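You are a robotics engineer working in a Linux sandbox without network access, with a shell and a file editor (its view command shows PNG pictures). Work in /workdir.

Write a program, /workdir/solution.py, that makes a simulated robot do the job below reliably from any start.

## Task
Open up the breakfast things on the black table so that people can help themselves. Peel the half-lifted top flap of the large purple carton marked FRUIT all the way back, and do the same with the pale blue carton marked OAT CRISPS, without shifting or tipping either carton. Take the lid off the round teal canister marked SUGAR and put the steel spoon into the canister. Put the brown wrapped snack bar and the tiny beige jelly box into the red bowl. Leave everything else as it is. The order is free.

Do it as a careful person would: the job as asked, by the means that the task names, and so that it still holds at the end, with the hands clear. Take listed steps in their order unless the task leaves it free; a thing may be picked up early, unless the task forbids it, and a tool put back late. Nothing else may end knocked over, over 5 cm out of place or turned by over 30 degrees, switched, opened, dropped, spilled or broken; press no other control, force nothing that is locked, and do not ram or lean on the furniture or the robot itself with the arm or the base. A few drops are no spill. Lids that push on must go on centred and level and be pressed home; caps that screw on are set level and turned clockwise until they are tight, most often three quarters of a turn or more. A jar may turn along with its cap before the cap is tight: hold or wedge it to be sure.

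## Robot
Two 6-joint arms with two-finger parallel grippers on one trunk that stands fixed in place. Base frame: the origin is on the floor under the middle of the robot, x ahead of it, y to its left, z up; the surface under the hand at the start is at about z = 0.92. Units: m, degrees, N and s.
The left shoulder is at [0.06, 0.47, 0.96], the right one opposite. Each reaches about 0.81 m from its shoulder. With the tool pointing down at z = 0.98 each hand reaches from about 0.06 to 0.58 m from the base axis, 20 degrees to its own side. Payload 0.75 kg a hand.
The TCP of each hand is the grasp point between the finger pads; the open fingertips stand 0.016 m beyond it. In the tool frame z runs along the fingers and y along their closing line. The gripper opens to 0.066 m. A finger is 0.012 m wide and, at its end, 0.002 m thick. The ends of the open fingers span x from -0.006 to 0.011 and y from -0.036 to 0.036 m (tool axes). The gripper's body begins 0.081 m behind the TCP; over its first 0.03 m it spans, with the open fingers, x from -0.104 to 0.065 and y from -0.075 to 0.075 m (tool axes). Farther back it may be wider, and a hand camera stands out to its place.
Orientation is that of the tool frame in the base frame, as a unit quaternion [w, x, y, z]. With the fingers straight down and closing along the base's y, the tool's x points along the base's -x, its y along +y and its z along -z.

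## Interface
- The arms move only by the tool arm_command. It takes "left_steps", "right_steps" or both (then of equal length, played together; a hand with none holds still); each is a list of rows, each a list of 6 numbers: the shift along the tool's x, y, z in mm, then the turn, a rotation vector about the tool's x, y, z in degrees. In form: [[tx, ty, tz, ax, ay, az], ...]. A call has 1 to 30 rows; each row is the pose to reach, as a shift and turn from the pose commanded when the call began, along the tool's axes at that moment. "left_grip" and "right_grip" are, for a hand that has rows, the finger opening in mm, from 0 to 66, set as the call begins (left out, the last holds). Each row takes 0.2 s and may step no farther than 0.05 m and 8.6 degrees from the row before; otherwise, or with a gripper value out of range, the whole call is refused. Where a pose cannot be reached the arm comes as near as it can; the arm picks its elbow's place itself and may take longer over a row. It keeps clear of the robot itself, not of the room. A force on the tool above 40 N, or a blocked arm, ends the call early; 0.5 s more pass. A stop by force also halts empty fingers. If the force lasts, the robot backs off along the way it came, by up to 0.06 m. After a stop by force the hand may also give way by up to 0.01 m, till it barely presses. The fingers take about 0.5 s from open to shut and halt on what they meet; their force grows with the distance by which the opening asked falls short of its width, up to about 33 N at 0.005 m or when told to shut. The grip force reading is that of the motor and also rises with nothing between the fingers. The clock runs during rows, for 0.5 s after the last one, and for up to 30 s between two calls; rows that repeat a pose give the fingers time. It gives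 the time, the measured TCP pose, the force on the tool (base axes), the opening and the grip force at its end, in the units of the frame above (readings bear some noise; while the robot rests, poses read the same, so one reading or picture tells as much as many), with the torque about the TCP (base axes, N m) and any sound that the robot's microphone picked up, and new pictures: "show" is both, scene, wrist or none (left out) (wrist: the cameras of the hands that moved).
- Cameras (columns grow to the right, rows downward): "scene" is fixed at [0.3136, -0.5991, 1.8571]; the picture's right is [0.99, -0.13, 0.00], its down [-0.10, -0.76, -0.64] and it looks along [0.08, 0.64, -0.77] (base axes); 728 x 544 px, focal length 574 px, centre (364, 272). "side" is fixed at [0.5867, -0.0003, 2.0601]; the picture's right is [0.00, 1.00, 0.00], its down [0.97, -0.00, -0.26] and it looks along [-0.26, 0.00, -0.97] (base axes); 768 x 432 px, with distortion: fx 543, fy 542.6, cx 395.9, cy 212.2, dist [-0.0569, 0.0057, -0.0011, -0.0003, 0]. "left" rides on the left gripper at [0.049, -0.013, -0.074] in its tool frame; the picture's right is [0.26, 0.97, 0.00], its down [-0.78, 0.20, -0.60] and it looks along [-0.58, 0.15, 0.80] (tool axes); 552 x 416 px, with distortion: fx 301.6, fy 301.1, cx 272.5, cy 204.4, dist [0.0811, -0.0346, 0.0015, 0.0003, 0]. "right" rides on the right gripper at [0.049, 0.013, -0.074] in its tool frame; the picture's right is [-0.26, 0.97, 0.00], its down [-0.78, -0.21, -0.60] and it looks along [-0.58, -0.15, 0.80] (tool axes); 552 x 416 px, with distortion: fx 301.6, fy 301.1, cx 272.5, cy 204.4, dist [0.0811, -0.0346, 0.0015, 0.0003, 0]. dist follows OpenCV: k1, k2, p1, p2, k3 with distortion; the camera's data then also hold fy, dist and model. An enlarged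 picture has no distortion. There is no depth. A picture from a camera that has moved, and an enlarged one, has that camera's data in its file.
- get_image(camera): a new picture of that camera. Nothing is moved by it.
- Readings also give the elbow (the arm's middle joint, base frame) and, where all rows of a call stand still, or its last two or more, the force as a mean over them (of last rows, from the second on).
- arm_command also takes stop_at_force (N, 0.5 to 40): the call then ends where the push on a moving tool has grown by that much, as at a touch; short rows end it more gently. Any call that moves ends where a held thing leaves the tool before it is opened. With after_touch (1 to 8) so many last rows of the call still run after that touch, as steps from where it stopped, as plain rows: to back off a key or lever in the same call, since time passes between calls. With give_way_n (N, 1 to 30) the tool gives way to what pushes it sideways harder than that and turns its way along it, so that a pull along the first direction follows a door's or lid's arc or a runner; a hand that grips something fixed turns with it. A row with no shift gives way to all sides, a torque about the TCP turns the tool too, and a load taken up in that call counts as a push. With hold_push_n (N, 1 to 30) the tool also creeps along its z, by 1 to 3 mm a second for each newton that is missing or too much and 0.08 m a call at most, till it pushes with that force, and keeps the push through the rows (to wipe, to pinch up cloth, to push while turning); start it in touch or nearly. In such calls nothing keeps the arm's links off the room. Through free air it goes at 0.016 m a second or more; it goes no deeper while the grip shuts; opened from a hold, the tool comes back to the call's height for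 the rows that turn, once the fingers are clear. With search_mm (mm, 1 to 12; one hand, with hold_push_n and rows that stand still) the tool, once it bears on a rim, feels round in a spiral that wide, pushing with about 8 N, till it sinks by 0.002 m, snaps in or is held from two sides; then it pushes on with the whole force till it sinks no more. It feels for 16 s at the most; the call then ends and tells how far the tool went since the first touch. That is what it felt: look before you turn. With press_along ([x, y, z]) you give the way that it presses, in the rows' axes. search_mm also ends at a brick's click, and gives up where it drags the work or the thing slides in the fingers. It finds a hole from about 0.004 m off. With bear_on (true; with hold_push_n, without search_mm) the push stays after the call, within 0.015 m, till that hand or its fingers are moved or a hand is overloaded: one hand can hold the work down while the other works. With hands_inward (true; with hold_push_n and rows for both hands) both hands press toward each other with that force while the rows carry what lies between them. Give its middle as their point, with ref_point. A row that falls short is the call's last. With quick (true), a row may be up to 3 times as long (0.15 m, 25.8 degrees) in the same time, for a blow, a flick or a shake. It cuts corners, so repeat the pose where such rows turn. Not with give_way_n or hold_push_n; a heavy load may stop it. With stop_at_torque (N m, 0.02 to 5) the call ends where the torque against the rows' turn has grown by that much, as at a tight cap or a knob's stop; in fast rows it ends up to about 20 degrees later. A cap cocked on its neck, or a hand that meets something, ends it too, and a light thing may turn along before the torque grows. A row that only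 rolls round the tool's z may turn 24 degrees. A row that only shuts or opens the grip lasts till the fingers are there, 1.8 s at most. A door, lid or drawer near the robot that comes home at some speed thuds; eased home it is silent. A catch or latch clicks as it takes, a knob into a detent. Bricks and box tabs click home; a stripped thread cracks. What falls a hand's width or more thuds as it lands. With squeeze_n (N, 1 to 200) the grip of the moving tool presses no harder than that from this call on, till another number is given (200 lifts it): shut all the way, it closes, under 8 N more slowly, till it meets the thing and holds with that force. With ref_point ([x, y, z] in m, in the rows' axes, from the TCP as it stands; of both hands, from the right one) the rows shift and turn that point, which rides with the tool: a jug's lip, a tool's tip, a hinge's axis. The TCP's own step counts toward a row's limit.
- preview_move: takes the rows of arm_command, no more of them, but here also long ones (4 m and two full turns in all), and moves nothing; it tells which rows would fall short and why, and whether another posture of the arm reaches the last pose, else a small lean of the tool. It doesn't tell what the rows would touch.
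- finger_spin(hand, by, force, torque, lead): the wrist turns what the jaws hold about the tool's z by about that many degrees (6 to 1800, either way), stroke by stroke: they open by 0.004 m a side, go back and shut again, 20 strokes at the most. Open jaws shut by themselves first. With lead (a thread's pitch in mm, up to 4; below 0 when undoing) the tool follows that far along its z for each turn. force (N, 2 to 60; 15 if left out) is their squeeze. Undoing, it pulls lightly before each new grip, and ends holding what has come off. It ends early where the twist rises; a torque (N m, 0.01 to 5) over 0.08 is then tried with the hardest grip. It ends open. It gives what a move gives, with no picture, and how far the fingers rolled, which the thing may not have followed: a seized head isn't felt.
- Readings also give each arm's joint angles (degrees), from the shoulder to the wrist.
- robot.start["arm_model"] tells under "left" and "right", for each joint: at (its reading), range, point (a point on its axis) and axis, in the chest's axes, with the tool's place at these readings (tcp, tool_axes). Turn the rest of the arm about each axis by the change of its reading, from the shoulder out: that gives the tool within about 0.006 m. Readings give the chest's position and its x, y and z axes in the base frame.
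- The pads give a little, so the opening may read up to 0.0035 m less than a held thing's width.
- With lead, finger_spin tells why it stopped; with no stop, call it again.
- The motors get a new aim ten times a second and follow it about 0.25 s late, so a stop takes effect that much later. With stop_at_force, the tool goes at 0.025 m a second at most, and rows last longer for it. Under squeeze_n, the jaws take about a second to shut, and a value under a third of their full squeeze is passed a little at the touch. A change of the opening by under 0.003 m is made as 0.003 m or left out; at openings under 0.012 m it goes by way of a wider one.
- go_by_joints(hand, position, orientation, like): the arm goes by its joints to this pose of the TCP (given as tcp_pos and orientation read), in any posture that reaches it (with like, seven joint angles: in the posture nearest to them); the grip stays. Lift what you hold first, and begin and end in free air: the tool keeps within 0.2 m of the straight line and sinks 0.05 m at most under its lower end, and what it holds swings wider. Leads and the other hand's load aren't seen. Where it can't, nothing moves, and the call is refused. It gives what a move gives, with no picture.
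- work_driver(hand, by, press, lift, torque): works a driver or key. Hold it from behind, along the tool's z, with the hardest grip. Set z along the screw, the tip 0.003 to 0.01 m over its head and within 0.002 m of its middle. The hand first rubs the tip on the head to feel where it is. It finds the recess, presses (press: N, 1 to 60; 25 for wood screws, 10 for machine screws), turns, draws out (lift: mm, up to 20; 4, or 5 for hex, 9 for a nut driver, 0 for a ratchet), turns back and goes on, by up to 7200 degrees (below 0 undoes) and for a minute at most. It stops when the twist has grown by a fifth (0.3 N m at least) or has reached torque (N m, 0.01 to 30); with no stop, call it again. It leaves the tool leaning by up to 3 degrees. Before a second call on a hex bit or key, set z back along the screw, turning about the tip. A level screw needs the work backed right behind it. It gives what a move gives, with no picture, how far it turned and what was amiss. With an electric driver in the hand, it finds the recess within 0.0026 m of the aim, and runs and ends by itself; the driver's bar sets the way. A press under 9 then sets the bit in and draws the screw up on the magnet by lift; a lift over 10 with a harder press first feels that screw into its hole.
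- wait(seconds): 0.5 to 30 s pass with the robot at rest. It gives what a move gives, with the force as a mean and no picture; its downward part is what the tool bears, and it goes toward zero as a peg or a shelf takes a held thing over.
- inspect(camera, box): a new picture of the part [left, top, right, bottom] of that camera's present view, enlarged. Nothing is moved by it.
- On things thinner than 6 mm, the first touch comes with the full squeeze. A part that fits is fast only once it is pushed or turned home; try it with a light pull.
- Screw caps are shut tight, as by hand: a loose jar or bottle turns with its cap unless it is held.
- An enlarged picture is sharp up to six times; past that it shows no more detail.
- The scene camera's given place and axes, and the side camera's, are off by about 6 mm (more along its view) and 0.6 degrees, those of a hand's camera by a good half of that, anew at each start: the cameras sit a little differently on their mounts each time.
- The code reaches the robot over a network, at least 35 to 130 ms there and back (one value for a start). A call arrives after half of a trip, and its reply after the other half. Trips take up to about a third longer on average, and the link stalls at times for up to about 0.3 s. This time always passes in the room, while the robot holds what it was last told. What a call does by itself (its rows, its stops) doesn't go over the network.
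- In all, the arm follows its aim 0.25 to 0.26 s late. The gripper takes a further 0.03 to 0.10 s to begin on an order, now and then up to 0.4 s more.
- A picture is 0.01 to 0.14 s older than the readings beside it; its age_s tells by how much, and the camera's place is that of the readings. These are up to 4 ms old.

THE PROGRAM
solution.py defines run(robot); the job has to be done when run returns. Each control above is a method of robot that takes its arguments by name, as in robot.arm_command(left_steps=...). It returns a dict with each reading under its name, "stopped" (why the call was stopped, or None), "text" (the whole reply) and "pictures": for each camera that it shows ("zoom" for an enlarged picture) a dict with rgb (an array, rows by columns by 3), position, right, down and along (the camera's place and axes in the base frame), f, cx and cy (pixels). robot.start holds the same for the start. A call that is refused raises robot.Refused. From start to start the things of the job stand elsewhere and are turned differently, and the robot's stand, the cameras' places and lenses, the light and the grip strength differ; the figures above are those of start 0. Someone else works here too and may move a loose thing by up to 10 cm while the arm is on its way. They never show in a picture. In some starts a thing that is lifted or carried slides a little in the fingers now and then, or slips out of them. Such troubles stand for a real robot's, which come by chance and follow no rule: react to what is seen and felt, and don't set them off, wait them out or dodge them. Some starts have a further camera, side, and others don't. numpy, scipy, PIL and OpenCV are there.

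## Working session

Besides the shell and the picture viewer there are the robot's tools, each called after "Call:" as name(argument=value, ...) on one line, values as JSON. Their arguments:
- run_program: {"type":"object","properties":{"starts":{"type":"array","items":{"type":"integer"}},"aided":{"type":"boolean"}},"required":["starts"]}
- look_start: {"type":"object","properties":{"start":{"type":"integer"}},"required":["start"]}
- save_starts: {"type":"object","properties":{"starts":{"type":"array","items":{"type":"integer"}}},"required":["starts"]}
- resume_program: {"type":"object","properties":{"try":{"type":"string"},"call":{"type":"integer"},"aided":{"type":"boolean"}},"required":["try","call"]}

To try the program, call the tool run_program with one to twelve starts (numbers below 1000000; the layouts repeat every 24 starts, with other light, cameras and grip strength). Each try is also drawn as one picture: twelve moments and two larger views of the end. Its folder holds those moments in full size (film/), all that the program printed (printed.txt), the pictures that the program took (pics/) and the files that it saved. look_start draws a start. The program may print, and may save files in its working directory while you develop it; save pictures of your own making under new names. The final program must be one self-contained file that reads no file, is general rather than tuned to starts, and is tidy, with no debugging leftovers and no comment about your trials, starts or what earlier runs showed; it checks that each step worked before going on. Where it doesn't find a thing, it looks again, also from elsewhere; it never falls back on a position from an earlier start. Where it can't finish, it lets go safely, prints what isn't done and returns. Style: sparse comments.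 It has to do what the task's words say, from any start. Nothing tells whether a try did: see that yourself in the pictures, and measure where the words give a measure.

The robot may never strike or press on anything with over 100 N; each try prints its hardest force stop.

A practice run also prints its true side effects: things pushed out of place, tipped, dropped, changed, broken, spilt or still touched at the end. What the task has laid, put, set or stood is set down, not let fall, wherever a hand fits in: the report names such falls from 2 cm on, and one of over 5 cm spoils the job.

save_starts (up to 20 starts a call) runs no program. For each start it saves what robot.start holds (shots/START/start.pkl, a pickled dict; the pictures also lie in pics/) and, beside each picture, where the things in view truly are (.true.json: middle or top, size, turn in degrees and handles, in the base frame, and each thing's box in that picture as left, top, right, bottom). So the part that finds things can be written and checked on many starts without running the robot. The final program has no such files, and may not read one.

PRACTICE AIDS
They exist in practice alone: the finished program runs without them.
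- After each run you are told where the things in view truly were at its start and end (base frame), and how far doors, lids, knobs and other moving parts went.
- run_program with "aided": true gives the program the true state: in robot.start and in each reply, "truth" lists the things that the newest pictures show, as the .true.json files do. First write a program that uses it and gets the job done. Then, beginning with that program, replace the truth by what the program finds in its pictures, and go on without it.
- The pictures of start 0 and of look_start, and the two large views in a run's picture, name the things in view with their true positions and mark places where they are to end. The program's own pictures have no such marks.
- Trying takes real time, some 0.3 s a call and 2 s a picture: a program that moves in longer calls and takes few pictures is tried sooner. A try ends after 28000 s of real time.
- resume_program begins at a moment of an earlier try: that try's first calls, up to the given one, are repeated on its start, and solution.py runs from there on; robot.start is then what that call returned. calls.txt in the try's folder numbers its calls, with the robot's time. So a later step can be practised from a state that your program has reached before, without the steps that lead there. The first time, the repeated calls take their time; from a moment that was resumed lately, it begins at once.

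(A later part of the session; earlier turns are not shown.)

View /workdir/runs/044_start167/film.png

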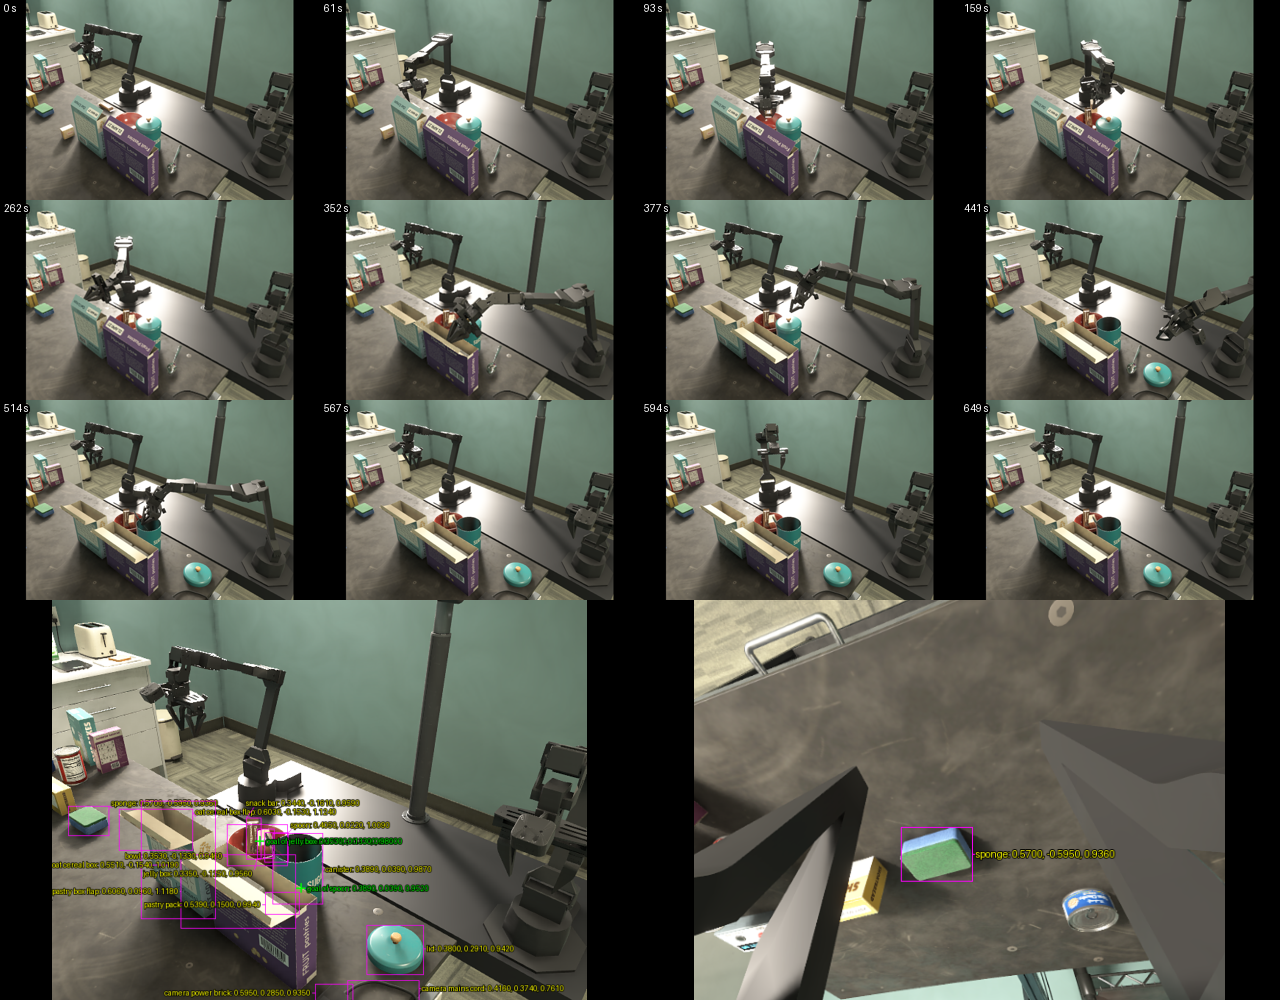

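```bash
cd /workdir; cat dev/pics.py; ls runs/044_start167/pics | grep png | tr '\n' ' '; cat src/i_job.py
```

```text
import sys, glob, cv2, numpy as np
run, cols, scale = sys.argv[1], int(sys.argv[2]), float(sys.argv[3])
ims = []
for n in sys.argv[4].split(','):
    p = glob.glob(f'/workdir/runs/{run}/pics/{int(n):03d}_*.png')[0]
    im = cv2.imread(p)
    im = cv2.resize(im, (int(552*scale), int(416*scale)), interpolation=cv2.INTER_AREA)
    cv2.putText(im, n, (4, 16), 0, 0.5, (0, 255, 255), 1)
    ims.append(im)
while len(ims) % cols: ims.append(np.zeros_like(ims[0]))
cv2.imwrite('/workdir/view/m.png', np.vstack([np.hstack(ims[i:i+cols]) for i in range(0, len(ims), cols)]))
000_left.png 000_right.png 000_scene.png 000_side.png 002_left.png 006_right.png 009_scene.png 010_side.png 012_left.png 015_left.png 017_left.png 021_right.png 025_right.png 027_right.png 028_scene.png 029_side.png 031_right.png 032_scene.png 033_side.png 040_right.png 041_scene.png 042_side.png 046_right.png 047_scene.png 048_side.png 055_right.png 056_scene.png 057_side.png 074_right.png 075_scene.png 076_side.png 082_right.png 083_scene.png 084_side.png 099_right.png 100_scene.png 101_side.png 102_scene.png 103_side.png 108_right.png 109_scene.png 110_side.png 115_right.png 116_scene.png 117_side.png 138_right.png 139_scene.png 140_side.png 145_right.png 146_scene.png 147_side.png 160_right.png 161_scene.png 162_side.png 164_scene.png 165_side.png 167_left.png 169_left.png 171_left.png 175_right.png 177_right.png 179_right.png 182_scene.png 183_side.png 185_left.png 187_left.png 189_left.png 193_right.png 195_right.png 197_right.png 198_scene.png 199_side.png 201_right.png 202_scene.png 203_side.png 211_right.png 212_scene.png 213_side.png 252_right.png 253_scene.png 254_side.png 257_scene.png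 258_side.png 261_left.png 262_scene.png 263_side.png 271_left.png 272_scene.png 273_side.png 315_left.png 316_scene.png 317_side.png 318_scene.png 319_side.png 321_left.png 322_scene.png 323_side.png 325_left.png 326_scene.png 327_side.png 332_left.png 333_scene.png 334_side.png 366_left.png 367_scene.png 368_side.png 369_scene.png 370_side.png 373_left.png 374_scene.png 375_side.png 379_left.png 380_scene.png 381_side.png 383_left.png 384_scene.png 385_side.png 390_left.png 391_scene.png 392_side.png 405_scene.png 406_side.png 411_left.png 412_scene.png 413_side.png 428_left.png 429_scene.png 430_side.png 442_left.png 443_scene.png 444_side.png 446_scene.png 447_side.png 449_right.png 450_scene.png 451_side.png 453_scene.png 454_side.png 456_left.png 458_left.png 460_left.png 463_right.png 465_right.png 467_right.png 469_scene.png 470_side.png 472_left.png 474_left.png 476_left.png 479_right.png 481_right.png 483_right.png 484_scene.png 485_side.png 487_right.png 488_scene.png 489_side.png 491_scene.png 492_side.png 494_left.png 496_left.png 498_left.png 501_right.png 503_right.png 505_right.png 507_scene.png 508_side.png 510_left.png 512_left.png 514_left.png 517_right.png 519_right.png 521_right.png 

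# ---------------------------------------------------------------- the job

# Poses of the left hand to look from, as x, y, z, azimuth, pitch and roll; the right hand mirrors them.
SURVEY = [(0.21, 0.28, 1.22, -35, 80, 0), (0.32, 0.41, 1.24, -35, 70, 60), (0.36, 0.36, 1.23, 10, 75, 100)]
SEARCH = [(0.33, 0.17, 1.24, -45, 65, 0), (0.5, 0.33, 1.24, -15, 60, 0), (0.48, 0.42, 1.24, -5, 62, 80)]
UPWARD = np.array([0, -30, 75, 0, 30, 0]) * DEG  # the fingers show best against the ceiling
HANDS = {'bar': 'right', 'jelly': 'right', 'oat': 'right', 'fruit': 'left', 'lid': 'left', 'spoon': 'left'}
GOALS = {'bar': ('bowl', 'jelly'), 'jelly': ('bowl', 'bar'), 'lid': ('table',), 'spoon': ('canister',)}
TASKS = {'bar': 'snack bar into the bowl', 'jelly': 'jelly box into the bowl', 'oat': 'flap of the oat carton',
         'fruit': 'flap of the fruit carton', 'lid': 'lid off the canister onto the table', 'spoon': 'spoon into the canister'}
SQUEEZE = {'jelly': 2.5, 'bar': 14}
ROUNDS, TRIES = 3, 10


class Job:
    def __init__(self, robot):
        self.robot, self.world = robot, World(robot)
        self.things, self.arms = self.world.things, self.world.arms
        self.arm, self.held, self.clutter, self.backdrop = self.arms['right'], None, None, []
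        self.unsure, self.missed, self.spoon_in = set(), {}, False
        self.shortfalls = {name: [] for name in CARTONS}  # of the flap's angle, after each push

    def done(self, name):
        thing = self.things.get(name)
        if name == 'spoon':
            return self.spoon_in
        if name in self.unsure or self.held or self.mark(name) != name:
            return False
        if name == 'lid':
            return thing is None or not thing.inside
        if name in CARTONS:
            return thing is not None and FLAP_OPEN - thing.flap < (3, 3, 9, 18)[min(self.full_pushes(name), 3)] * DEG
        return thing is not None and thing.inside == 'bowl'

    def mark(self, name):
        """The thing to watch for a step: the lid counts as part of the canister until it has been lifted."""
        return 'canister' if name == 'lid' and self.things.get('canister', self.world.models['canister']).covered else name

    def park(self, arm):
        if norm(arm.read - arm.home) > 0.2:
            arm.travel(arm.home + arm.error[:6])

    def use(self, arm):
        if arm is not self.arm:
            self.park(self.arm)
        self.arm = arm

    # Looking

    def study(self, views, names):
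        found = self.world.study(views, names)
        self.unsure -= set(found)
        return found

    def snaps(self, *cameras):
        return [self.world.snap(name) for name in (*cameras, *self.world.fixed)]

    def tour(self, poses):
        """Views of the table from the fixed cameras and from both hands."""
        self.park(self.arm)
        views = self.snaps()
        for arm in [self.arm] if self.held else self.arms.values():
            self.use(arm)
            for x, y, z, azimuth, pitch, roll in poses:
                axes = pointing(azimuth * arm.side * DEG, pitch * DEG, roll * arm.side * DEG)
                arm.travel(arm.solve(np.array([x, y * arm.side, z]), axes))
                views.append(self.world.snap(arm.name))
        return views

    def survey(self):
        plain = []
        for arm in self.arms.values():
            self.use(arm)
            arm.travel(UPWARD)
            plain.append(self.world.snap(arm.name))
        views = self.tour(SURVEY)
        for arm in self.arms.values():
            arm.find_lens([view for view in plain + views if view.camera is arm])
        names = set(COLOUR) - {'lid'}
        missing = names - set(self.study(views, names))
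        if missing:
            self.study(self.tour(SEARCH), missing)
        self.clutter = points, clutter = self.world.clutter(views)
        for arm in self.arms.values():
            arm.clutter = points[(clutter > 0.5) & (points[..., 0] > 0.35), :2]  # nearer than this it is the floor

    def glance(self):
        """Let the fixed cameras tell whether anything has been moved."""
        before = {name: thing for name, thing in self.things.items() if not thing.inside and name not in self.unsure}
        self.world.study(self.snaps(), before)
        moved = {name for name, thing in before.items() if not thing.near(self.things[name])}
        self.unsure |= {name for name, thing in self.things.items() if moved & {name, thing.inside}}

    def look(self, name, may_be_hidden=False):
        """Make sure that a thing is still where it was. One that was missed and then found there again is just hard to see."""
        before, views = self.things[name], self.snaps(self.arm.name)
        faint = name in self.missed and before.near(self.missed[name])
        if not self.study(views, [name]) and not faint and (not may_be_hidden or self.world.shown(before, views)):
            self.unsure.add(name)
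            self.missed[name] = before
            raise Setback(f'the {name} is not in view')
        if not before.near(self.things[name]):
            for other in [each for each in self.things.values() if each.inside == name]:
                self.world.put(replace(other, pos=other.pos + self.things[name].pos - before.pos), 0.005)
            raise Setback(f'the {name} has moved')
        return views

    def face(self, thing, axes=None):
        """Bring the hand's camera to where it sees the whole thing, if possible with these tool axes."""
        arm, points = self.arm, thing.outline()
        choices = [(abs(pitch - 75) / 200 + abs(roll) / 1000, pointing(arm.bearing(thing.pos), pitch * DEG, roll * DEG))
                   for pitch in (35, 50, 65, 80) for roll in range(-150, 151, 50)]
        if axes is not None:
            choices = [(norm(turn_vector(each @ axes.T)) / 5, each) for each in [axes] + [each for _, each in choices]]
        arm.travel(arm.vantage(points[::len(points) // 30 + 1], choices, (thing.name, thing.inside)))

    def find(self, name):
        """Look again for a thing whose place is in doubt: from close by, then from all around."""
        if name in self.things and name not in self.unsure:
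            return
        last = self.things.get(name, self.world.models[name])
        if in_work_area(last.pos, 0.05):
            if norm(last.pos - self.arm.shoulder) > 0.72 and not self.held:
                self.use(min(self.arms.values(), key=lambda arm: norm(last.pos - arm.shoulder)))
            self.face(self.things.get(last.inside, last))
            if name in self.study(self.snaps(self.arm.name), [name, last.inside]):
                return
        if name not in (*LANDMARKS, *CARTONS):
            self.world.lose(last)
        if not any(self.study(self.tour(poses), [name]) for poses in (SURVEY, SEARCH)):
            self.unsure.discard(name)
            raise Impasse(f'the {name} was not found')

    def check_spoon(self):
        """Look into the canister, from several sides if need be, for a spoon that was last held near it."""
        pos = self.things['canister'].pos
        if 'spoon' in self.things or norm(self.world.models['spoon'].pos - pos) > 0.16:
            return
        self.things['canister'].with_spoon = True
        mouth = replace(self.world.models['lid'], name='canister', covered=False, pos=pos + UP * 0.03)
        for roll in (0, 90, -90):
            self.face(mouth, pointing(self.arm.bearing(pos), 75 * DEG, roll * DEG) if roll else None)
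            views = self.snaps(self.arm.name)
            self.spoon_in = bool(self.study(views, ['canister'])) and self.world.shows_handle(views[0])
            if self.spoon_in:
                return
        self.things['canister'].with_spoon = False

    def verify(self, name):
        """Settle all doubts about the things of a step and about those that may be in its way."""
        for vessel in set(GOALS.get(name, ())[:1]) - {'table'}:
            self.find(vessel)
        if name == 'spoon':
            self.check_spoon()
        if not self.done(name):
            self.find(self.mark(name))
        for other in sorted(self.unsure & set(self.things)):
            self.find(other)

    # The flaps

    def full_pushes(self, name):
        """How often a flap was pushed nearly all the way. One that deeper pushes take no farther is at its stop."""
        return sum(short < 18 * DEG for short in self.shortfalls[name])

    def open_flap(self, name, style):
        arm, shortfalls = self.arm, self.shortfalls[name]
        if len(shortfalls) > 3:
            raise Impasse(f'the flap of the {name} carton does not stay open')
        slips, deeper = min(sum(short > 100 * DEG for short in shortfalls), 2), min(0.0022 * self.full_pushes(name), 0.003)
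        arm.travel(arm.solve(*flap_poses(arm, self.things[name], style)[0]))
        self.look(name)
        arm.glide(*flap_poses(arm, self.things[name], style)[:2], 0.012)
        self.look(name)
        carton = self.things[name]
        poses = flap_poses(arm, replace(carton, pos=carton.world(np.array([0.003, 0, -0.001]) * slips)), style)
        arm.grip(0)
        arm.settle(poses[1], 0.003)
        self.world.pushed.add(name)
        self.unsure.add(name)
        shortfalls.append(np.pi / 2)
        for start, end in zip(poses[1:-2], poses[2:-1]):
            arm.glide(start, end, 0.0055)
        for _ in range(9):
            pos, axes = arm.pose
            x, _, z = carton.local(pos + axes @ flap_tip(axes)[1]) - np.multiply(carton.size, [0.5, 0, 1])
            left = z - x * np.tan(np.pi - FLAP_OPEN) + 0.0009 + deeper
            if left < 0.0007:
                break
            arm.nod(min(left, 0.0035))
        self.things[name] = replace(carton, flap=FLAP_OPEN)
        arm.nod(-0.022)
        arm.line(arm.pose[0] + UP * 0.02 - axes[:, 2] * 0.03)
        arm.travel(arm.solve(*poses[0]))
        self.look(name)
        shortfalls[-1] = FLAP_OPEN - self.things[name].flap

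    # Taking and putting

    def target(self, name):
        if self.mark(name) == name:
            return self.things[name]
        return replace(self.world.models[name], pos=self.things['canister'].pos + UP * LID_SEAT, inside='canister')

    def rests(self, arm, thing, goal):
        if goal == 'table':
            return rests_on_table(arm, thing, GOALS[thing.name][0], *self.clutter)
        if goal == 'canister':
            return rests_in_canister(self.things[goal])
        other = self.things.get(GOALS[thing.name][1])
        return rests_in_bowl(thing, self.things[goal], other if other and other.inside else None)

    def pick(self, name, hold):
        arm, mark = self.arm, self.mark(name)
        if name == 'spoon':
            self.face(self.things[name], hold.poses(self.things[name])[0][1])
            self.look(mark)
        arm.travel(arm.solve(*hold.poses(self.target(name))[0]))
        self.look(mark)
        hover, grasp = hold.poses(self.target(name))
        arm.line(*hover)
        arm.glide(hover, poses_between(hover, grasp, 2)[1], 0.012)
        self.look(mark)
        thing = self.target(name)
        hover, grasp = hold.poses(thing)
        half = poses_between(hover, grasp, 2)[1]
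        arm.line(*half, grip=hold.opening)
        short = arm.glide(half, grasp, 0.005, 0.005)
        if short > (0.025 if name == 'lid' else 0.008):  # a lid may sit askew
            raise Setback(f'something is in the way to the {name}')
        if name in ('lid', 'spoon') and not short:
            arm.sink(grasp[0][2] - 0.0005)
        hold = replace(hold, point=hold.point + UP * np.minimum(arm.pose[0] - grasp[0], 0.005))
        self.held, self.backdrop = (thing, hold), []
        if name == 'jelly':
            arm.grip(0, 1)
        if not self.holding():
            raise Setback(f'the fingers missed the {name}')
        arm.load = hold.load(thing)
        self.world.lose(thing)
        if name == 'lid':
            self.things['canister'].covered = False
        arm.line(arm.pose[0] + UP * 0.022, stride=0.008)
        arm.line(*hover, stride=0.015)

    def holding(self):
        """Shut the fingers and tell whether the thing is between them."""
        name = self.held[0].name
        self.arm.grip(0, SQUEEZE.get(name, 200))
        return self.arm.opening > (0.0008 if name == 'spoon' else 0.012)

    def let_go(self, wider):
        self.unsure.add(self.mark(self.held[0].name))
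        self.arm.load, self.held = None, None
        self.arm.grip(self.arm.opening + wider)

    def way_down(self, thing, hold):
        """Where the held thing goes, and the poses above and at that place. The real hold may leave less room than the planned one."""
        for touch, least in product(dict.fromkeys([GOALS[thing.name], ('table',)]), (0.002, -0.001)):
            way, _ = best_rest(self.arm, thing, hold, self.rests(self.arm, thing, touch[0]), touch, least)
            if way:
                return touch[0], way
        self.put_back()
        raise Setback(f'the {thing.name} has to be taken in another way')

    def place(self, thing, hold):
        arm, name, goal = self.arm, thing.name, GOALS[thing.name][0]
        if goal == 'canister':
            views = self.snaps()
            self.backdrop = self.backdrop or views
            if not self.study(views, [goal]):
                self.unsure.add(goal)
        if goal != 'table':
            self.find(goal)
        goal, (above, rest) = self.way_down(thing, hold)
        low = poses_between(above, rest, int(norm(above[0] - rest[0]) / 0.024))[-2]
        vessel = self.things.get(goal)

        def updated(pose):
            return pose if vessel is None else (pose[0] + self.things[goal].pos - vessel.pos, pose[1])

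        arm.travel(arm.solve(*above))
        if vessel:
            views = self.look(goal, may_be_hidden=goal == 'canister')
            angle = self.world.spoon_turn(arm, hold, self.backdrop, views[1:])
            if abs(angle) > 14 * DEG:
                hold = replace(hold, squared=hold.squared @ rot(1, angle))
                self.held, arm.load = (thing, hold), hold.load(thing)
                raise Setback('the spoon has turned in the fingers')
        arm.line(*updated(above))
        blocked = arm.glide(updated(above), updated(low), 0.012, 0.009)
        if vessel:
            self.look(goal, may_be_hidden=goal == 'canister')
        if blocked or arm.glide(updated(low), updated(rest), 0.0045, 0.005) > (0.03 if vessel or name == 'spoon' else 0.008):
            points, clutter = self.clutter
            clutter[norm(points - hold.left(thing, *rest).pos) < 0.04] = 1
            raise Setback(f'something is in the way of the {name}')
        if not self.holding():
            raise Setback(f'the {name} has slipped')
        if goal == 'canister':
            self.world.lose(replace(thing, pos=vessel.pos))
        else:
            self.world.put(replace(hold.left(thing, *updated(rest)), inside=goal if vessel else ''))
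        self.let_go(0.016 if vessel else 0.028)
        arm.line(*backed_off(*arm.pose), stride=0.012)

    def put_back(self):
        """Set down what is held: where it was taken, or else straight below."""
        arm, (thing, hold) = self.arm, self.held
        hover, grasp = hold.poses(thing)
        if not self.insist(arm.travel, arm.solve(*hover)):
            grasp = np.r_[arm.pose[0][:2], grasp[0][2] - thing.pos[2] + TABLE], arm.pose[1]
        if self.held:
            self.safely(arm.glide, arm.pose, grasp, 0.006, 0.005)
            self.world.lose(hold.left(thing, *arm.pose))
            self.let_go(0.028)
            arm.withdraw()

    def recover(self):
        """After a setback: open the fingers if they have nothing to carry, and get clear."""
        arm = self.arm
        if self.held and (arm.load is None or not self.holding()):
            thing, hold = self.held
            if arm.load is not None:
                self.world.lose(hold.left(thing, *arm.pose))
            self.let_go(hold.opening - arm.opening)
        arm.withdraw()

    # The steps

    def plan(self, name):
        """Choose the arm for a step; returns what it has to move, and how. A thing in an awkward place first goes to a better one."""
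        arms = sorted(self.arms.values(), key=lambda arm: arm.name != HANDS[name])
        for goal, arm in product(dict.fromkeys([GOALS.get(name), ('table',)]), arms):
            if name in CARTONS:
                plan = flap_style(arm, self.things[name])
            else:
                plan = best_hold(arm, self.target(name), self.rests(arm, self.target(name), goal[0]), goal)
            if plan:
                self.use(arm)
                return name, plan
        if name == 'spoon' and 'lid' in self.things and handle_gap(self.things[name], self.things['lid'].outline()).min() < 0.01:
            return self.plan('lid')
        raise Impasse(f'neither arm can get at the {name}')

    def step(self, name):
        if not self.held:
            self.verify(name)
            if self.done(name):
                return
            (self.open_flap if name in CARTONS else self.pick)(*self.plan(name))
        if self.held:
            self.place(*self.held)
        self.verify(name)

    def safely(self, action, *arguments):
        """Do something; returns the trouble that ended it, if any."""
        try:
            action(*arguments)
        except (Setback, self.robot.Refused) as trouble:
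            print(f'Setback: {trouble}')
            return trouble

    def attempt(self, name):
        self.safely(self.use, self.arms[HANDS[name]])
        self.glance()
        for _ in range(TRIES):
            trouble = self.safely(self.step, name)
            if trouble:
                self.safely(self.recover)
            if self.done(name) or isinstance(trouble, Impasse):
                break
        if self.held:
            self.safely(self.put_back)

    def insist(self, action, *arguments):
        for _ in range(3):
            if not self.safely(action, *arguments):
                return True
            self.safely(self.recover)
        return False

    def run(self):
        if self.insist(self.survey):
            for name in list(HANDS) * ROUNDS:
                if not self.done(name) and (name != 'spoon' or self.done('lid')):
                    self.attempt(name)
        for self.arm in self.arms.values():
            self.insist(self.park, self.arm)
        left = [task for name, task in TASKS.items() if not self.done(name) or name not in (*self.things, 'spoon')]
        print(f'Not done: {", ".join(left)}.' if left else 'All done.')


def run(robot):
    Job(robot).run()
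```

```bash
cd /workdir; python3 dev/pics.py 044_start167 3 0.9 145,160,162,201,449,451
```

```text
(no output)
```

View /workdir/view/m.png

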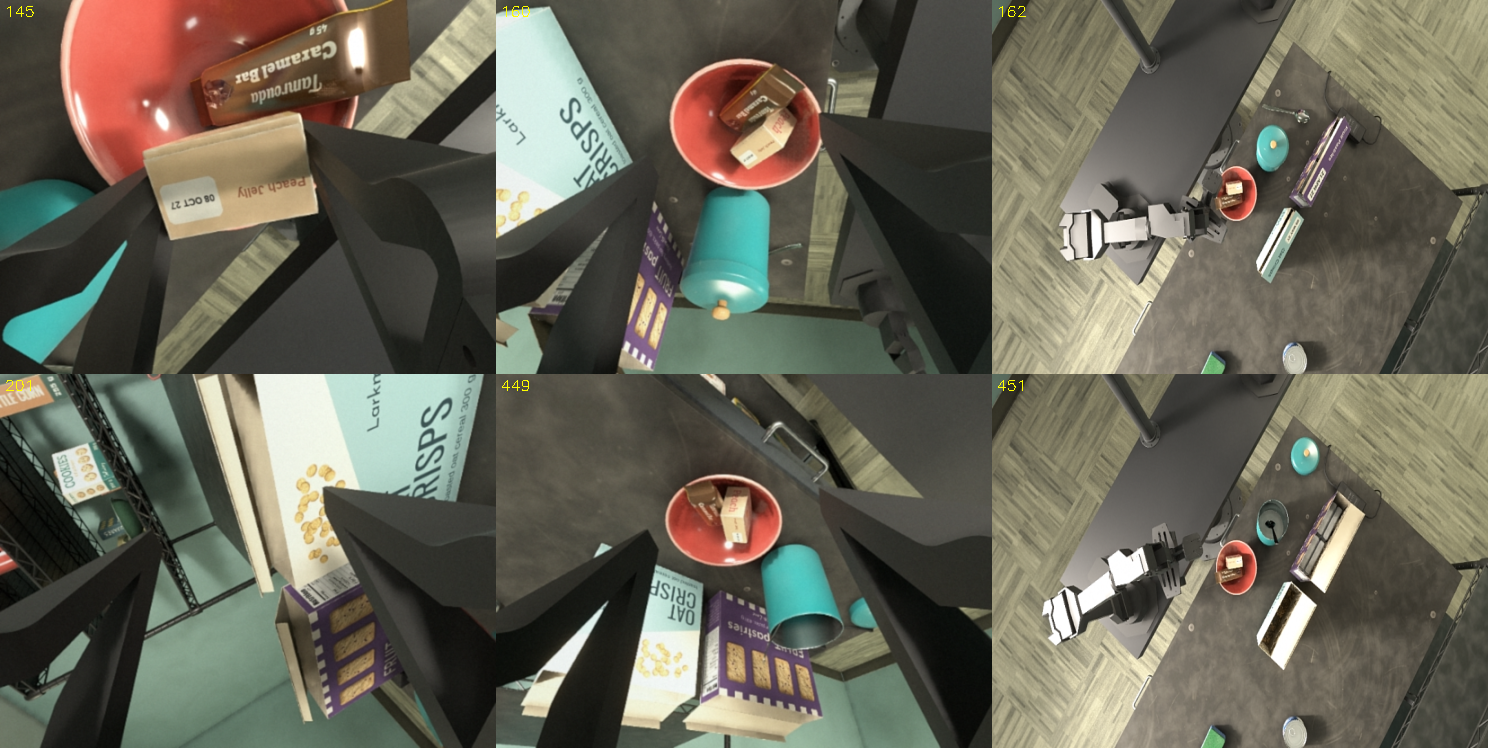

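```bash
cd /workdir; cat dev/vis.py; cat src/g_world.py
```

```text
"""vision-only replay of any run from its pictures; collects the looks after a flap push"""
import sys;sys.path.insert(0,'/workdir/dev')
from replay import *
import json,os,re
from PIL import Image
TEMPLATE=pickle.load(open('/workdir/runs/041_start152/start.pkl','rb'))
def pic(f):
    p=json.load(open(f[:-4]+'.json'));p['rgb']=np.array(Image.open(f).convert('RGB'));return p
def job(d):
    r=Fake();r.start=TEMPLATE;T=Job(r);st=dict(TEMPLATE);st['pictures']={os.path.basename(f)[4:-4]:pic(f) for f in sorted(glob.glob(d+'/pics/000_*.png'))}
    for h,a in T.arms.items():
        pos,axes=forward(a.shoulder,a.reading(View(st['pictures'][h])))[:2];x,y,z,w=Rotation.from_matrix(axes).as_quat()
        st[h+'_tcp_pos'],st[h+'_orientation']=pos,[w,x,y,z]
    r=Fake();r.start=st;return Job(r)
def snap(J,f):
    cam=f[:-4].split('_')[-1];J.robot.pic=pic(f)
    if cam in J.arms:
        for a in J.arms.values(): a.read=a.home
        J.arms[cam].read=J.arms[cam].reading(View(J.robot.pic))
    v=J.world.snap(cam);v.file=f;return v
def pics(d):
    return sorted(((int(os.path.basename(f).split('_')[0]),f[:-4].split('_')[-1],f) for f in glob.glob(d+'/pics/*.png') if '/000_' not in f))
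def survey(d):
    J=job(d);W=J.world;P=pics(d);first=[i for i,p in enumerate(P) if p[1]=='scene'][0];n=first+len(W.fixed)+6
    plain=[snap(J,p[2]) for p in P[:first]]
    for a in J.arms.values(): a.read=a.home
    views=[snap(J,p[2]) for p in P[first:n]]
    for a in J.arms.values(): a.find_lens([v for v in plain+views if v.camera is a])
    W.study(views,set(COLOUR)-{'lid'});return J,P[n:]
def cases(d):
    try: J,P=survey(d)
    except Exception as e: print(d,'ERR',e);return []
    W=J.world;last={};out=[]
    if not all(k in W.things for k in CARTONS): return []
    for i,(n,cam,f) in enumerate(P):
        if cam not in J.arms: continue
        j=json.load(open(f[:-4]+'.json'));a=J.arms[cam];pos,axes=forward(a.shoulder,a.reading(View({**j,'dist':None,'rgb':np.zeros((4,4,3))})))[:2]
        if not(abs(axes[2,1])>.8 and -.6<axes[2,2]<-.1 and pos[2]>1.08): continue
        name=min(CARTONS,key=lambda k:abs(W.things[k].pos[1]-pos[1]))
        views=[snap(J,p[2]) for p in P[i:i+1+len(W.fixed)]]
        if name in last and n-last[name]>25:
            W.things[name]=replace(W.things[name],flap=FLAP_OPEN);keep=W.things[name]
            for v in views: W.prepare(v)
            out.append(dict(run=d[5:],n=n,name=name,things={k:dict(vars(t)) for k,t in W.things.items()},casts=W.casts,
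                            views=[(v.file,v.camera.name,v.origin,v.axes,np.packbits(v.hidden)) for v in views]))
            if len(out)>5: break
            k=W.index[name];W.cov[k,k]+=np.array([0.002,0.002,0.005,0.1])**2;W.cov=W.adjust(views,[(v,W.things[name]) for v in views]);W.pending*=0
        else: W.study(views,[name])
        last[name]=n
    print(d,[(c['name'],c['n']) for c in out],flush=True);return out
if __name__=='__main__':
    from multiprocessing import Pool
    ds=sorted(sum((glob.glob('runs/%s_start*'%r) for r in sys.argv[2].split(',')),[]))
    pickle.dump(sum(Pool(2).map(cases,ds,1),[]),open(sys.argv[1],'wb'))


# ---------------------------------------------------------------- what is where

LANDMARKS = ('bowl', 'canister', 'fruit')
GOOD_FIT = {'bowl': 0.55, 'canister': 0.5, 'fruit': 0.35, 'oat': 0.4, 'lid': 0.35, 'bar': 0.35, 'jelly': 0.55, 'spoon': 0.55}
VESSELS = {'bar': ('bowl', 0.028, 0.045), 'jelly': ('bowl', 0.016, 0.055), 'lid': ('canister', LID_SEAT, 0.035)}


class World:
    """Estimates the places of the things and the errors of all cameras together, as one Kalman filter."""

    def __init__(self, robot):
        self.robot, self.things, self.aligned, self.pushed = robot, {}, set(), set()
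        self.arms = {name: Arm(robot, name, self.things) for name in ('left', 'right')}
        self.fixed = [name for name in robot.start['pictures'] if name in ('scene', 'side')]
        self.cameras = {**self.arms, **{name: FixedCamera(name) for name in self.fixed}}
        self.casts = {name: View(robot.start['pictures'][name]).table_colour(TABLE_COLOUR, 0.42) for name in self.cameras}
        self.models = {name: Thing(name, UP * TABLE, size=SIZES.get(name, ())) for name in COLOUR}
        spreads = {**{name: camera.spread for name, camera in self.cameras.items()}, **{name: np.ones(4) for name in COLOUR}}
        self.cov = np.diag(np.concatenate(list(spreads.values())) ** 2)
        ends = np.cumsum([len(spread) for spread in spreads.values()])
        self.pending = np.zeros(len(self.cov))
        self.index = {name: np.arange(end - len(spread), end) for (name, spread), end in zip(spreads.items(), ends)}

    def put(self, thing, spread=0.03):
        """Enter a thing at a new and still uncertain place."""
        k = self.index[thing.name]
        self.things[thing.name] = thing
        self.cov[k], self.cov[:, k], self.pending[k] = 0, 0, 0
        self.cov[k, k] = np.array([spread, spread, 0.03 if thing.name in CARTONS else 0.3, 0.03]) ** 2

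    def snap(self, name):
        camera = self.cameras[name]
        view = View(self.robot.get_image(camera=name)['pictures'][name])
        view.camera, view.reading = camera, camera.reading(view)
        view.origin, view.axes = camera.place(view.reading, camera.error)
        for arm in self.arms.values():
            if arm is camera:
                view.opening, view.load = arm.opening, arm.load
            else:
                centres, radii = arm.balls(arm.joints)
                view.hide_balls(centres, radii + 0.012)
        return view

    def prepare(self, view):
        camera = view.camera
        view.origin, view.axes = camera.place(view.reading, camera.error)
        if camera.name in self.arms:
            pos, axes = forward(camera.base(), view.reading + camera.error[:6])[:2]
            load = [] if view.load is None else [(view.load, 0.008)]
            for points, grow in [(finger(view.opening, side), 0.0015) for side in (-1, 1)] + load:
                view.hidden |= view.region(points @ axes.T + pos, grow)
        view.classify(self.casts[camera.name])

    def hidden(self, view, thing, everything=False):
        """The pixels of a view in which other things stand before this one, or anywhere."""
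        foot = np.array([[*view.origin[:2], TABLE + 0.01]])
        before = [other for name, other in self.things.items() if name not in (thing.name, thing.inside)
                  and (everything or other.inside == thing.name or other.gap(foot) < thing.gap(foot))]
        return np.any([view.hidden] + [view.silhouette(other, 0.004) for other in before], axis=0)

    def search(self, thing, views, everything=False, within=9.0):
        return Search(thing, views, [self.hidden(view, thing, everything) for view in views], within)

    def align(self, views):
        """First bearings for cameras that may still be some degrees off."""
        sightings = []
        for name in LANDMARKS:
            model = self.things.get(name, self.models[name])
            fits = [(view, Search(model, [view], [view.hidden]).anywhere()) for view in views]
            fits = [(view, fit) for view, fit in fits if merit(fit) > GOOD_FIT[name] and fit.seen > 0.45]
            if fits:
                middle = np.median([fit.pos for _, fit in fits], axis=0)
                if name not in self.things:
                    self.put(min((fit for _, fit in fits), key=lambda fit: norm(fit.pos - middle)))
                sightings += [(view, fit) for view, fit in fits if norm(fit.pos - self.things[name].pos) < 0.08]
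        self.adjust(views, sightings)
        self.aligned |= {view.camera.name for view, _ in sightings}

    def shown(self, thing, views):
        """How well the thing fits in each of the views that should show it."""
        return [quality for quality, share in self.search(thing, views).marks(thing) if share > 0.2]

    def locate(self, name, views):
        """Whether the views show the thing, at its last place or at a new one."""
        known, need = self.things.get(name), GOOD_FIT[name]
        if not known:
            return self.discover(self.models[name], views)
        shown = self.shown(known, views)
        if not shown:
            return name in LANDMARKS and self.discover(known, views, 0.16)
        search = self.search(known, views)
        still, fit = search.judge([*known.pos[:2], known.yaw]), search.nearby()
        if fit.quality > need and fit.seen > 0.45 and search.gain(fit) > 0.13:
            self.put(fit)
            return True
        faint = need + 0.1 if known.covered and name != 'spoon' else 0.4
        return still.quality > need or self.discover(known, views, 0.16) or max(shown) > faint

    def discover(self, last, views, within=9.0):
        """Look for a thing at a new place: on the table, or else in or on the vessel that can take it."""
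        name = last.name
        homes = [(replace(last, pos=np.r_[last.pos[:2], TABLE], inside=''), within)]
        vessel, height, play = VESSELS.get(name, ('', 0, 0))
        if vessel in self.things:
            homes.append((replace(last, pos=self.things[vessel].pos + UP * height, inside=vessel), play))
        sizes = [SIZES[name], tuple(np.take(SIZES[name], [0, 2, 1]))] if name == 'jelly' else [last.size]
        for model, radius in homes:
            fits = [self.search(replace(model, size=size), views, True, radius).anywhere() if name not in LANDMARKS
                    else Search(model, views, [view.hidden for view in views], radius).anywhere() for size in sizes]
            fit = max(fits, key=lambda fit: merit(fit) + 0.08 * (fit.size == sizes[0]))
            core = (fit.outline() + fit.outline().mean(0)) / 2
            free = fit.inside or all(other.gap(core).min() > -0.006 for other in self.things.values() if other.name != name)
            if merit(fit) > GOOD_FIT[name] + 0.05 and fit.seen > 0.45 and free:
                self.put(fit)
                return True
        return False

    def lose(self, thing):
        """Forget where a thing is, apart from a hint."""
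        self.things.pop(thing.name, None)
        self.models[thing.name] = replace(thing, pos=np.r_[thing.pos[:2], TABLE], inside='')

    def find_flap(self, name, views):
        """Set a pushed flap to the angle at which it covers bare card, and its own edge and that of its tab show."""
        carton, k = self.things[name], self.index[name][3]
        masks, half = [self.hidden(view, carton) for view in views], carton.size[1] / 2 - 0.01
        cards = [np.where(view.masks['beige'] | view.masks['brown'], 0.3 + 0.7 * view.table, -1) * 10 * view.pixel_size(carton.pos) ** 1.5
                 * ~(mask | view.region(carton.world(block(*carton.size)))) for view, mask in zip(views, masks)]

        def score(each):
            hinge, *edges = [each.world([(x, -half, z), (x, half, z)]) for x, z in each.flap_section()]
            total = 0.5 * (each.flap > FLAP_OPEN - 4.5 * DEG)
            for view, card, mask in zip(views, cards, masks):
                inner, outer = sorted(edges, key=lambda edge: cv2.contourArea(view.hull(np.vstack([hinge, edge]))))
                total += view.total(card, each.world(each.shells()[1])) + view.crease(outer, mask) + 0.6 * view.crease(inner, mask)
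            return total
        self.things[name] = max((replace(carton, flap=angle) for angle in np.arange(30, 173) * DEG), key=score)
        self.cov[k], self.cov[:, k], self.cov[k, k] = 0, 0, 0.02 ** 2

    def study(self, views, names):
        """Update the estimate from these views; returns the names of the things that they show."""
        for view in views:
            self.prepare(view)
            k = self.index[view.camera.name]
            self.cov[k, k] += view.camera.drift ** 2
        if any(view.camera.name not in self.aligned for view in views):
            self.align(views)
        found = [name for name in COLOUR if name in names and self.locate(name, views)]
        for name in found:
            k = self.index[name]
            self.cov[k, k] += np.array([0.001, 0.001, 0.005, 0]) ** 2
            if name in self.pushed:
                self.cov[k, k] += np.array([0.008, 0.002, 0.02, 0]) ** 2
                self.find_flap(name, views)
                self.pushed.remove(name)
        sightings = []
        for name, thing in self.things.items():
            if name in found or name in LANDMARKS + CARTONS:
                sightings += [(view, thing) for view, (quality, share) in zip(views, self.search(thing, views).marks(thing))
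                              if share > 0.15 and quality > (0.2 if name in found else GOOD_FIT[name])]
        self.cov, self.pending = self.adjust(views, sightings), 0 * self.pending
        return found

    def adjust(self, views, sightings):
        """Move cameras and things until the outlines lie on the edges in the views. Returns the new covariance."""
        prior = np.linalg.inv(self.cov)
        masks = [self.hidden(view, thing) for view, thing in sightings]
        for turn_number, reach in enumerate((10, 10, 7, 5, 3, 2, 2)):
            normal, pull = prior.copy(), -prior @ self.pending
            for (view, first), hidden in zip(sightings, masks):
                k = np.r_[self.index[view.camera.name], self.index[first.name]]
                slopes, misses = self.edge_terms(view, first if turn_number == 0 else None, first.name, hidden, reach)
                normal[np.ix_(k, k)] += slopes.T @ slopes
                pull[k] += slopes.T @ misses
            step = np.linalg.solve(normal, pull)
            self.pending += step
            for name, camera in self.cameras.items():
                camera.error = camera.error + step[self.index[name]]
            for name, thing in self.things.items():
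                self.things[name] = thing.shifted(step[self.index[name]])
        for view in views:
            view.origin, view.axes = view.camera.place(view.reading, view.camera.error)
        return np.linalg.inv(normal)

    def edge_terms(self, view, guess, name, hidden, reach):
        """Weighted distances from one outline to its edges, and their slopes over the camera's and the thing's values."""
        camera, thing = view.camera, self.things[name]
        view.origin, view.axes = camera.place(view.reading, camera.error)
        guess = guess or thing
        mix, normals = view.contour(guess, hidden)
        if len(mix) < 8:
            return np.zeros((0, len(camera.error) + 4)), np.zeros(0)
        eye, moved = guess.local(view.origin), copy(view)

        def across(change, base=thing):
            moved.origin, moved.axes = camera.place(view.reading, camera.error + change[:-4])
            each = base.shifted(change[-4:])
            return (moved.project(mix @ each.world(np.vstack(each.shells() + each.details(eye)))) * normals).sum(1)

        steps = np.eye(len(camera.error) + 4) * 1e-5
        corners = guess.world(np.vstack(guess.shells() + guess.details(eye)))
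        offsets, found = view.edges(view.project(mix @ corners), normals, reach)
        now = across(0 * steps[0])
        slopes = np.transpose([across(step) - now for step in steps]) / 1e-5
        misses = across(0 * steps[0], guess) + offsets - now
        noise = np.hypot(0.6, 0.0007 / view.pixel_size(thing.pos)) * max(1, len(mix) / 25) ** 0.5
        weight = found / noise / np.hypot(1, offsets / (reach / 3.5))
        return slopes * weight[:, None], misses * weight

    def shows_handle(self, view):
        """Whether something thin leans in the canister."""
        canister = self.things['canister']
        hidden = np.float32(view.hidden | ~view.region(canister.world(SHAPES['rim'])))
        return any(view.ridge(canister.world(np.array([(0.007, skew, 0.055), (0.047, 0, 0.14)]) @ rot(2, angle).T), hidden) > 0.55
                   for angle, skew in product(np.arange(0, 360, 2) * DEG, (0, -0.008, 0.008, -0.016, 0.016)))

    def spoon_turn(self, arm, hold, before, after):
        """How far the held spoon has turned between the fingers. Its scoop is a spot that differs between earlier and later views."""
        (pos, axes), angles = arm.pose, np.arange(-80, 81, 4) * DEG
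        scores = np.zeros(len(angles))
        for old, view in zip(before, after):
            sharp, soft = (cv2.GaussianBlur(view.tone - old.tone, (0, 0), blur) for blur in (0.8, 2.5))
            change, shown = np.minimum(2 * norm(sharp - soft), 1), ~(view.hidden | old.hidden)
            for k, angle in enumerate(angles):
                scoop = pos + (SHAPES['scoop'] - hold.point) @ hold.squared @ rot(1, angle) @ axes.T
                inside, around = view.region(scoop, 0.002), view.region(scoop, 0.02) & ~view.region(scoop, 0.008) & shown
                if inside.any() and around.any():
                    scores[k] += (change[inside & shown] - change[around].mean()).sum() / inside.sum()
        return angles[scores.argmax()] if scores.max() > 0.42 else 0.0

    def clutter(self, views, cell=0.002):
        """Points on the table's plane, and how unlike bare table it looks at each. Lone lines count little."""
        plane = table_grid(cell, 0.15)
        total, weights = 0, 1
        for view in views:
            pixels = view.project(plane)
            hidden = np.any([view.hidden] + [view.silhouette(thing, 0.004) for thing in self.things.values()], axis=0)
            shown = ndimage.binary_erosion((view.sample(hidden, pixels, 1) < 0.1) & (view.depth(plane) > 0.02), iterations=4)
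            colour = np.log(view.sample(view.balanced, pixels) + 0.05)
            light = ndimage.grey_opening(colour.mean(2), 11)
            tint = norm(cv2.blur(colour - colour.mean(2, keepdims=True), (7, 7)))
            rough = ndimage.gaussian_gradient_magnitude(light, 1.5) / cell
            odd = np.clip(np.max([tint / 0.03 - 1.3, rough / 40 - 0.2, light / 0.2 - 3], axis=0), 0, 1)
            weight = shown * 0.02 / view.pixel_size(plane.mean((0, 1)))
            total, weights = total + weight * odd, weights + weight
        dense = np.clip(ndimage.gaussian_filter(total / weights, 0.012 / cell) / 0.1 - 1.1, 0, 1.5)
        return plane[::5, ::5], cv2.blur((0.4 * total + 0.2) / weights + dense, (5, 5))[::5, ::5]
```

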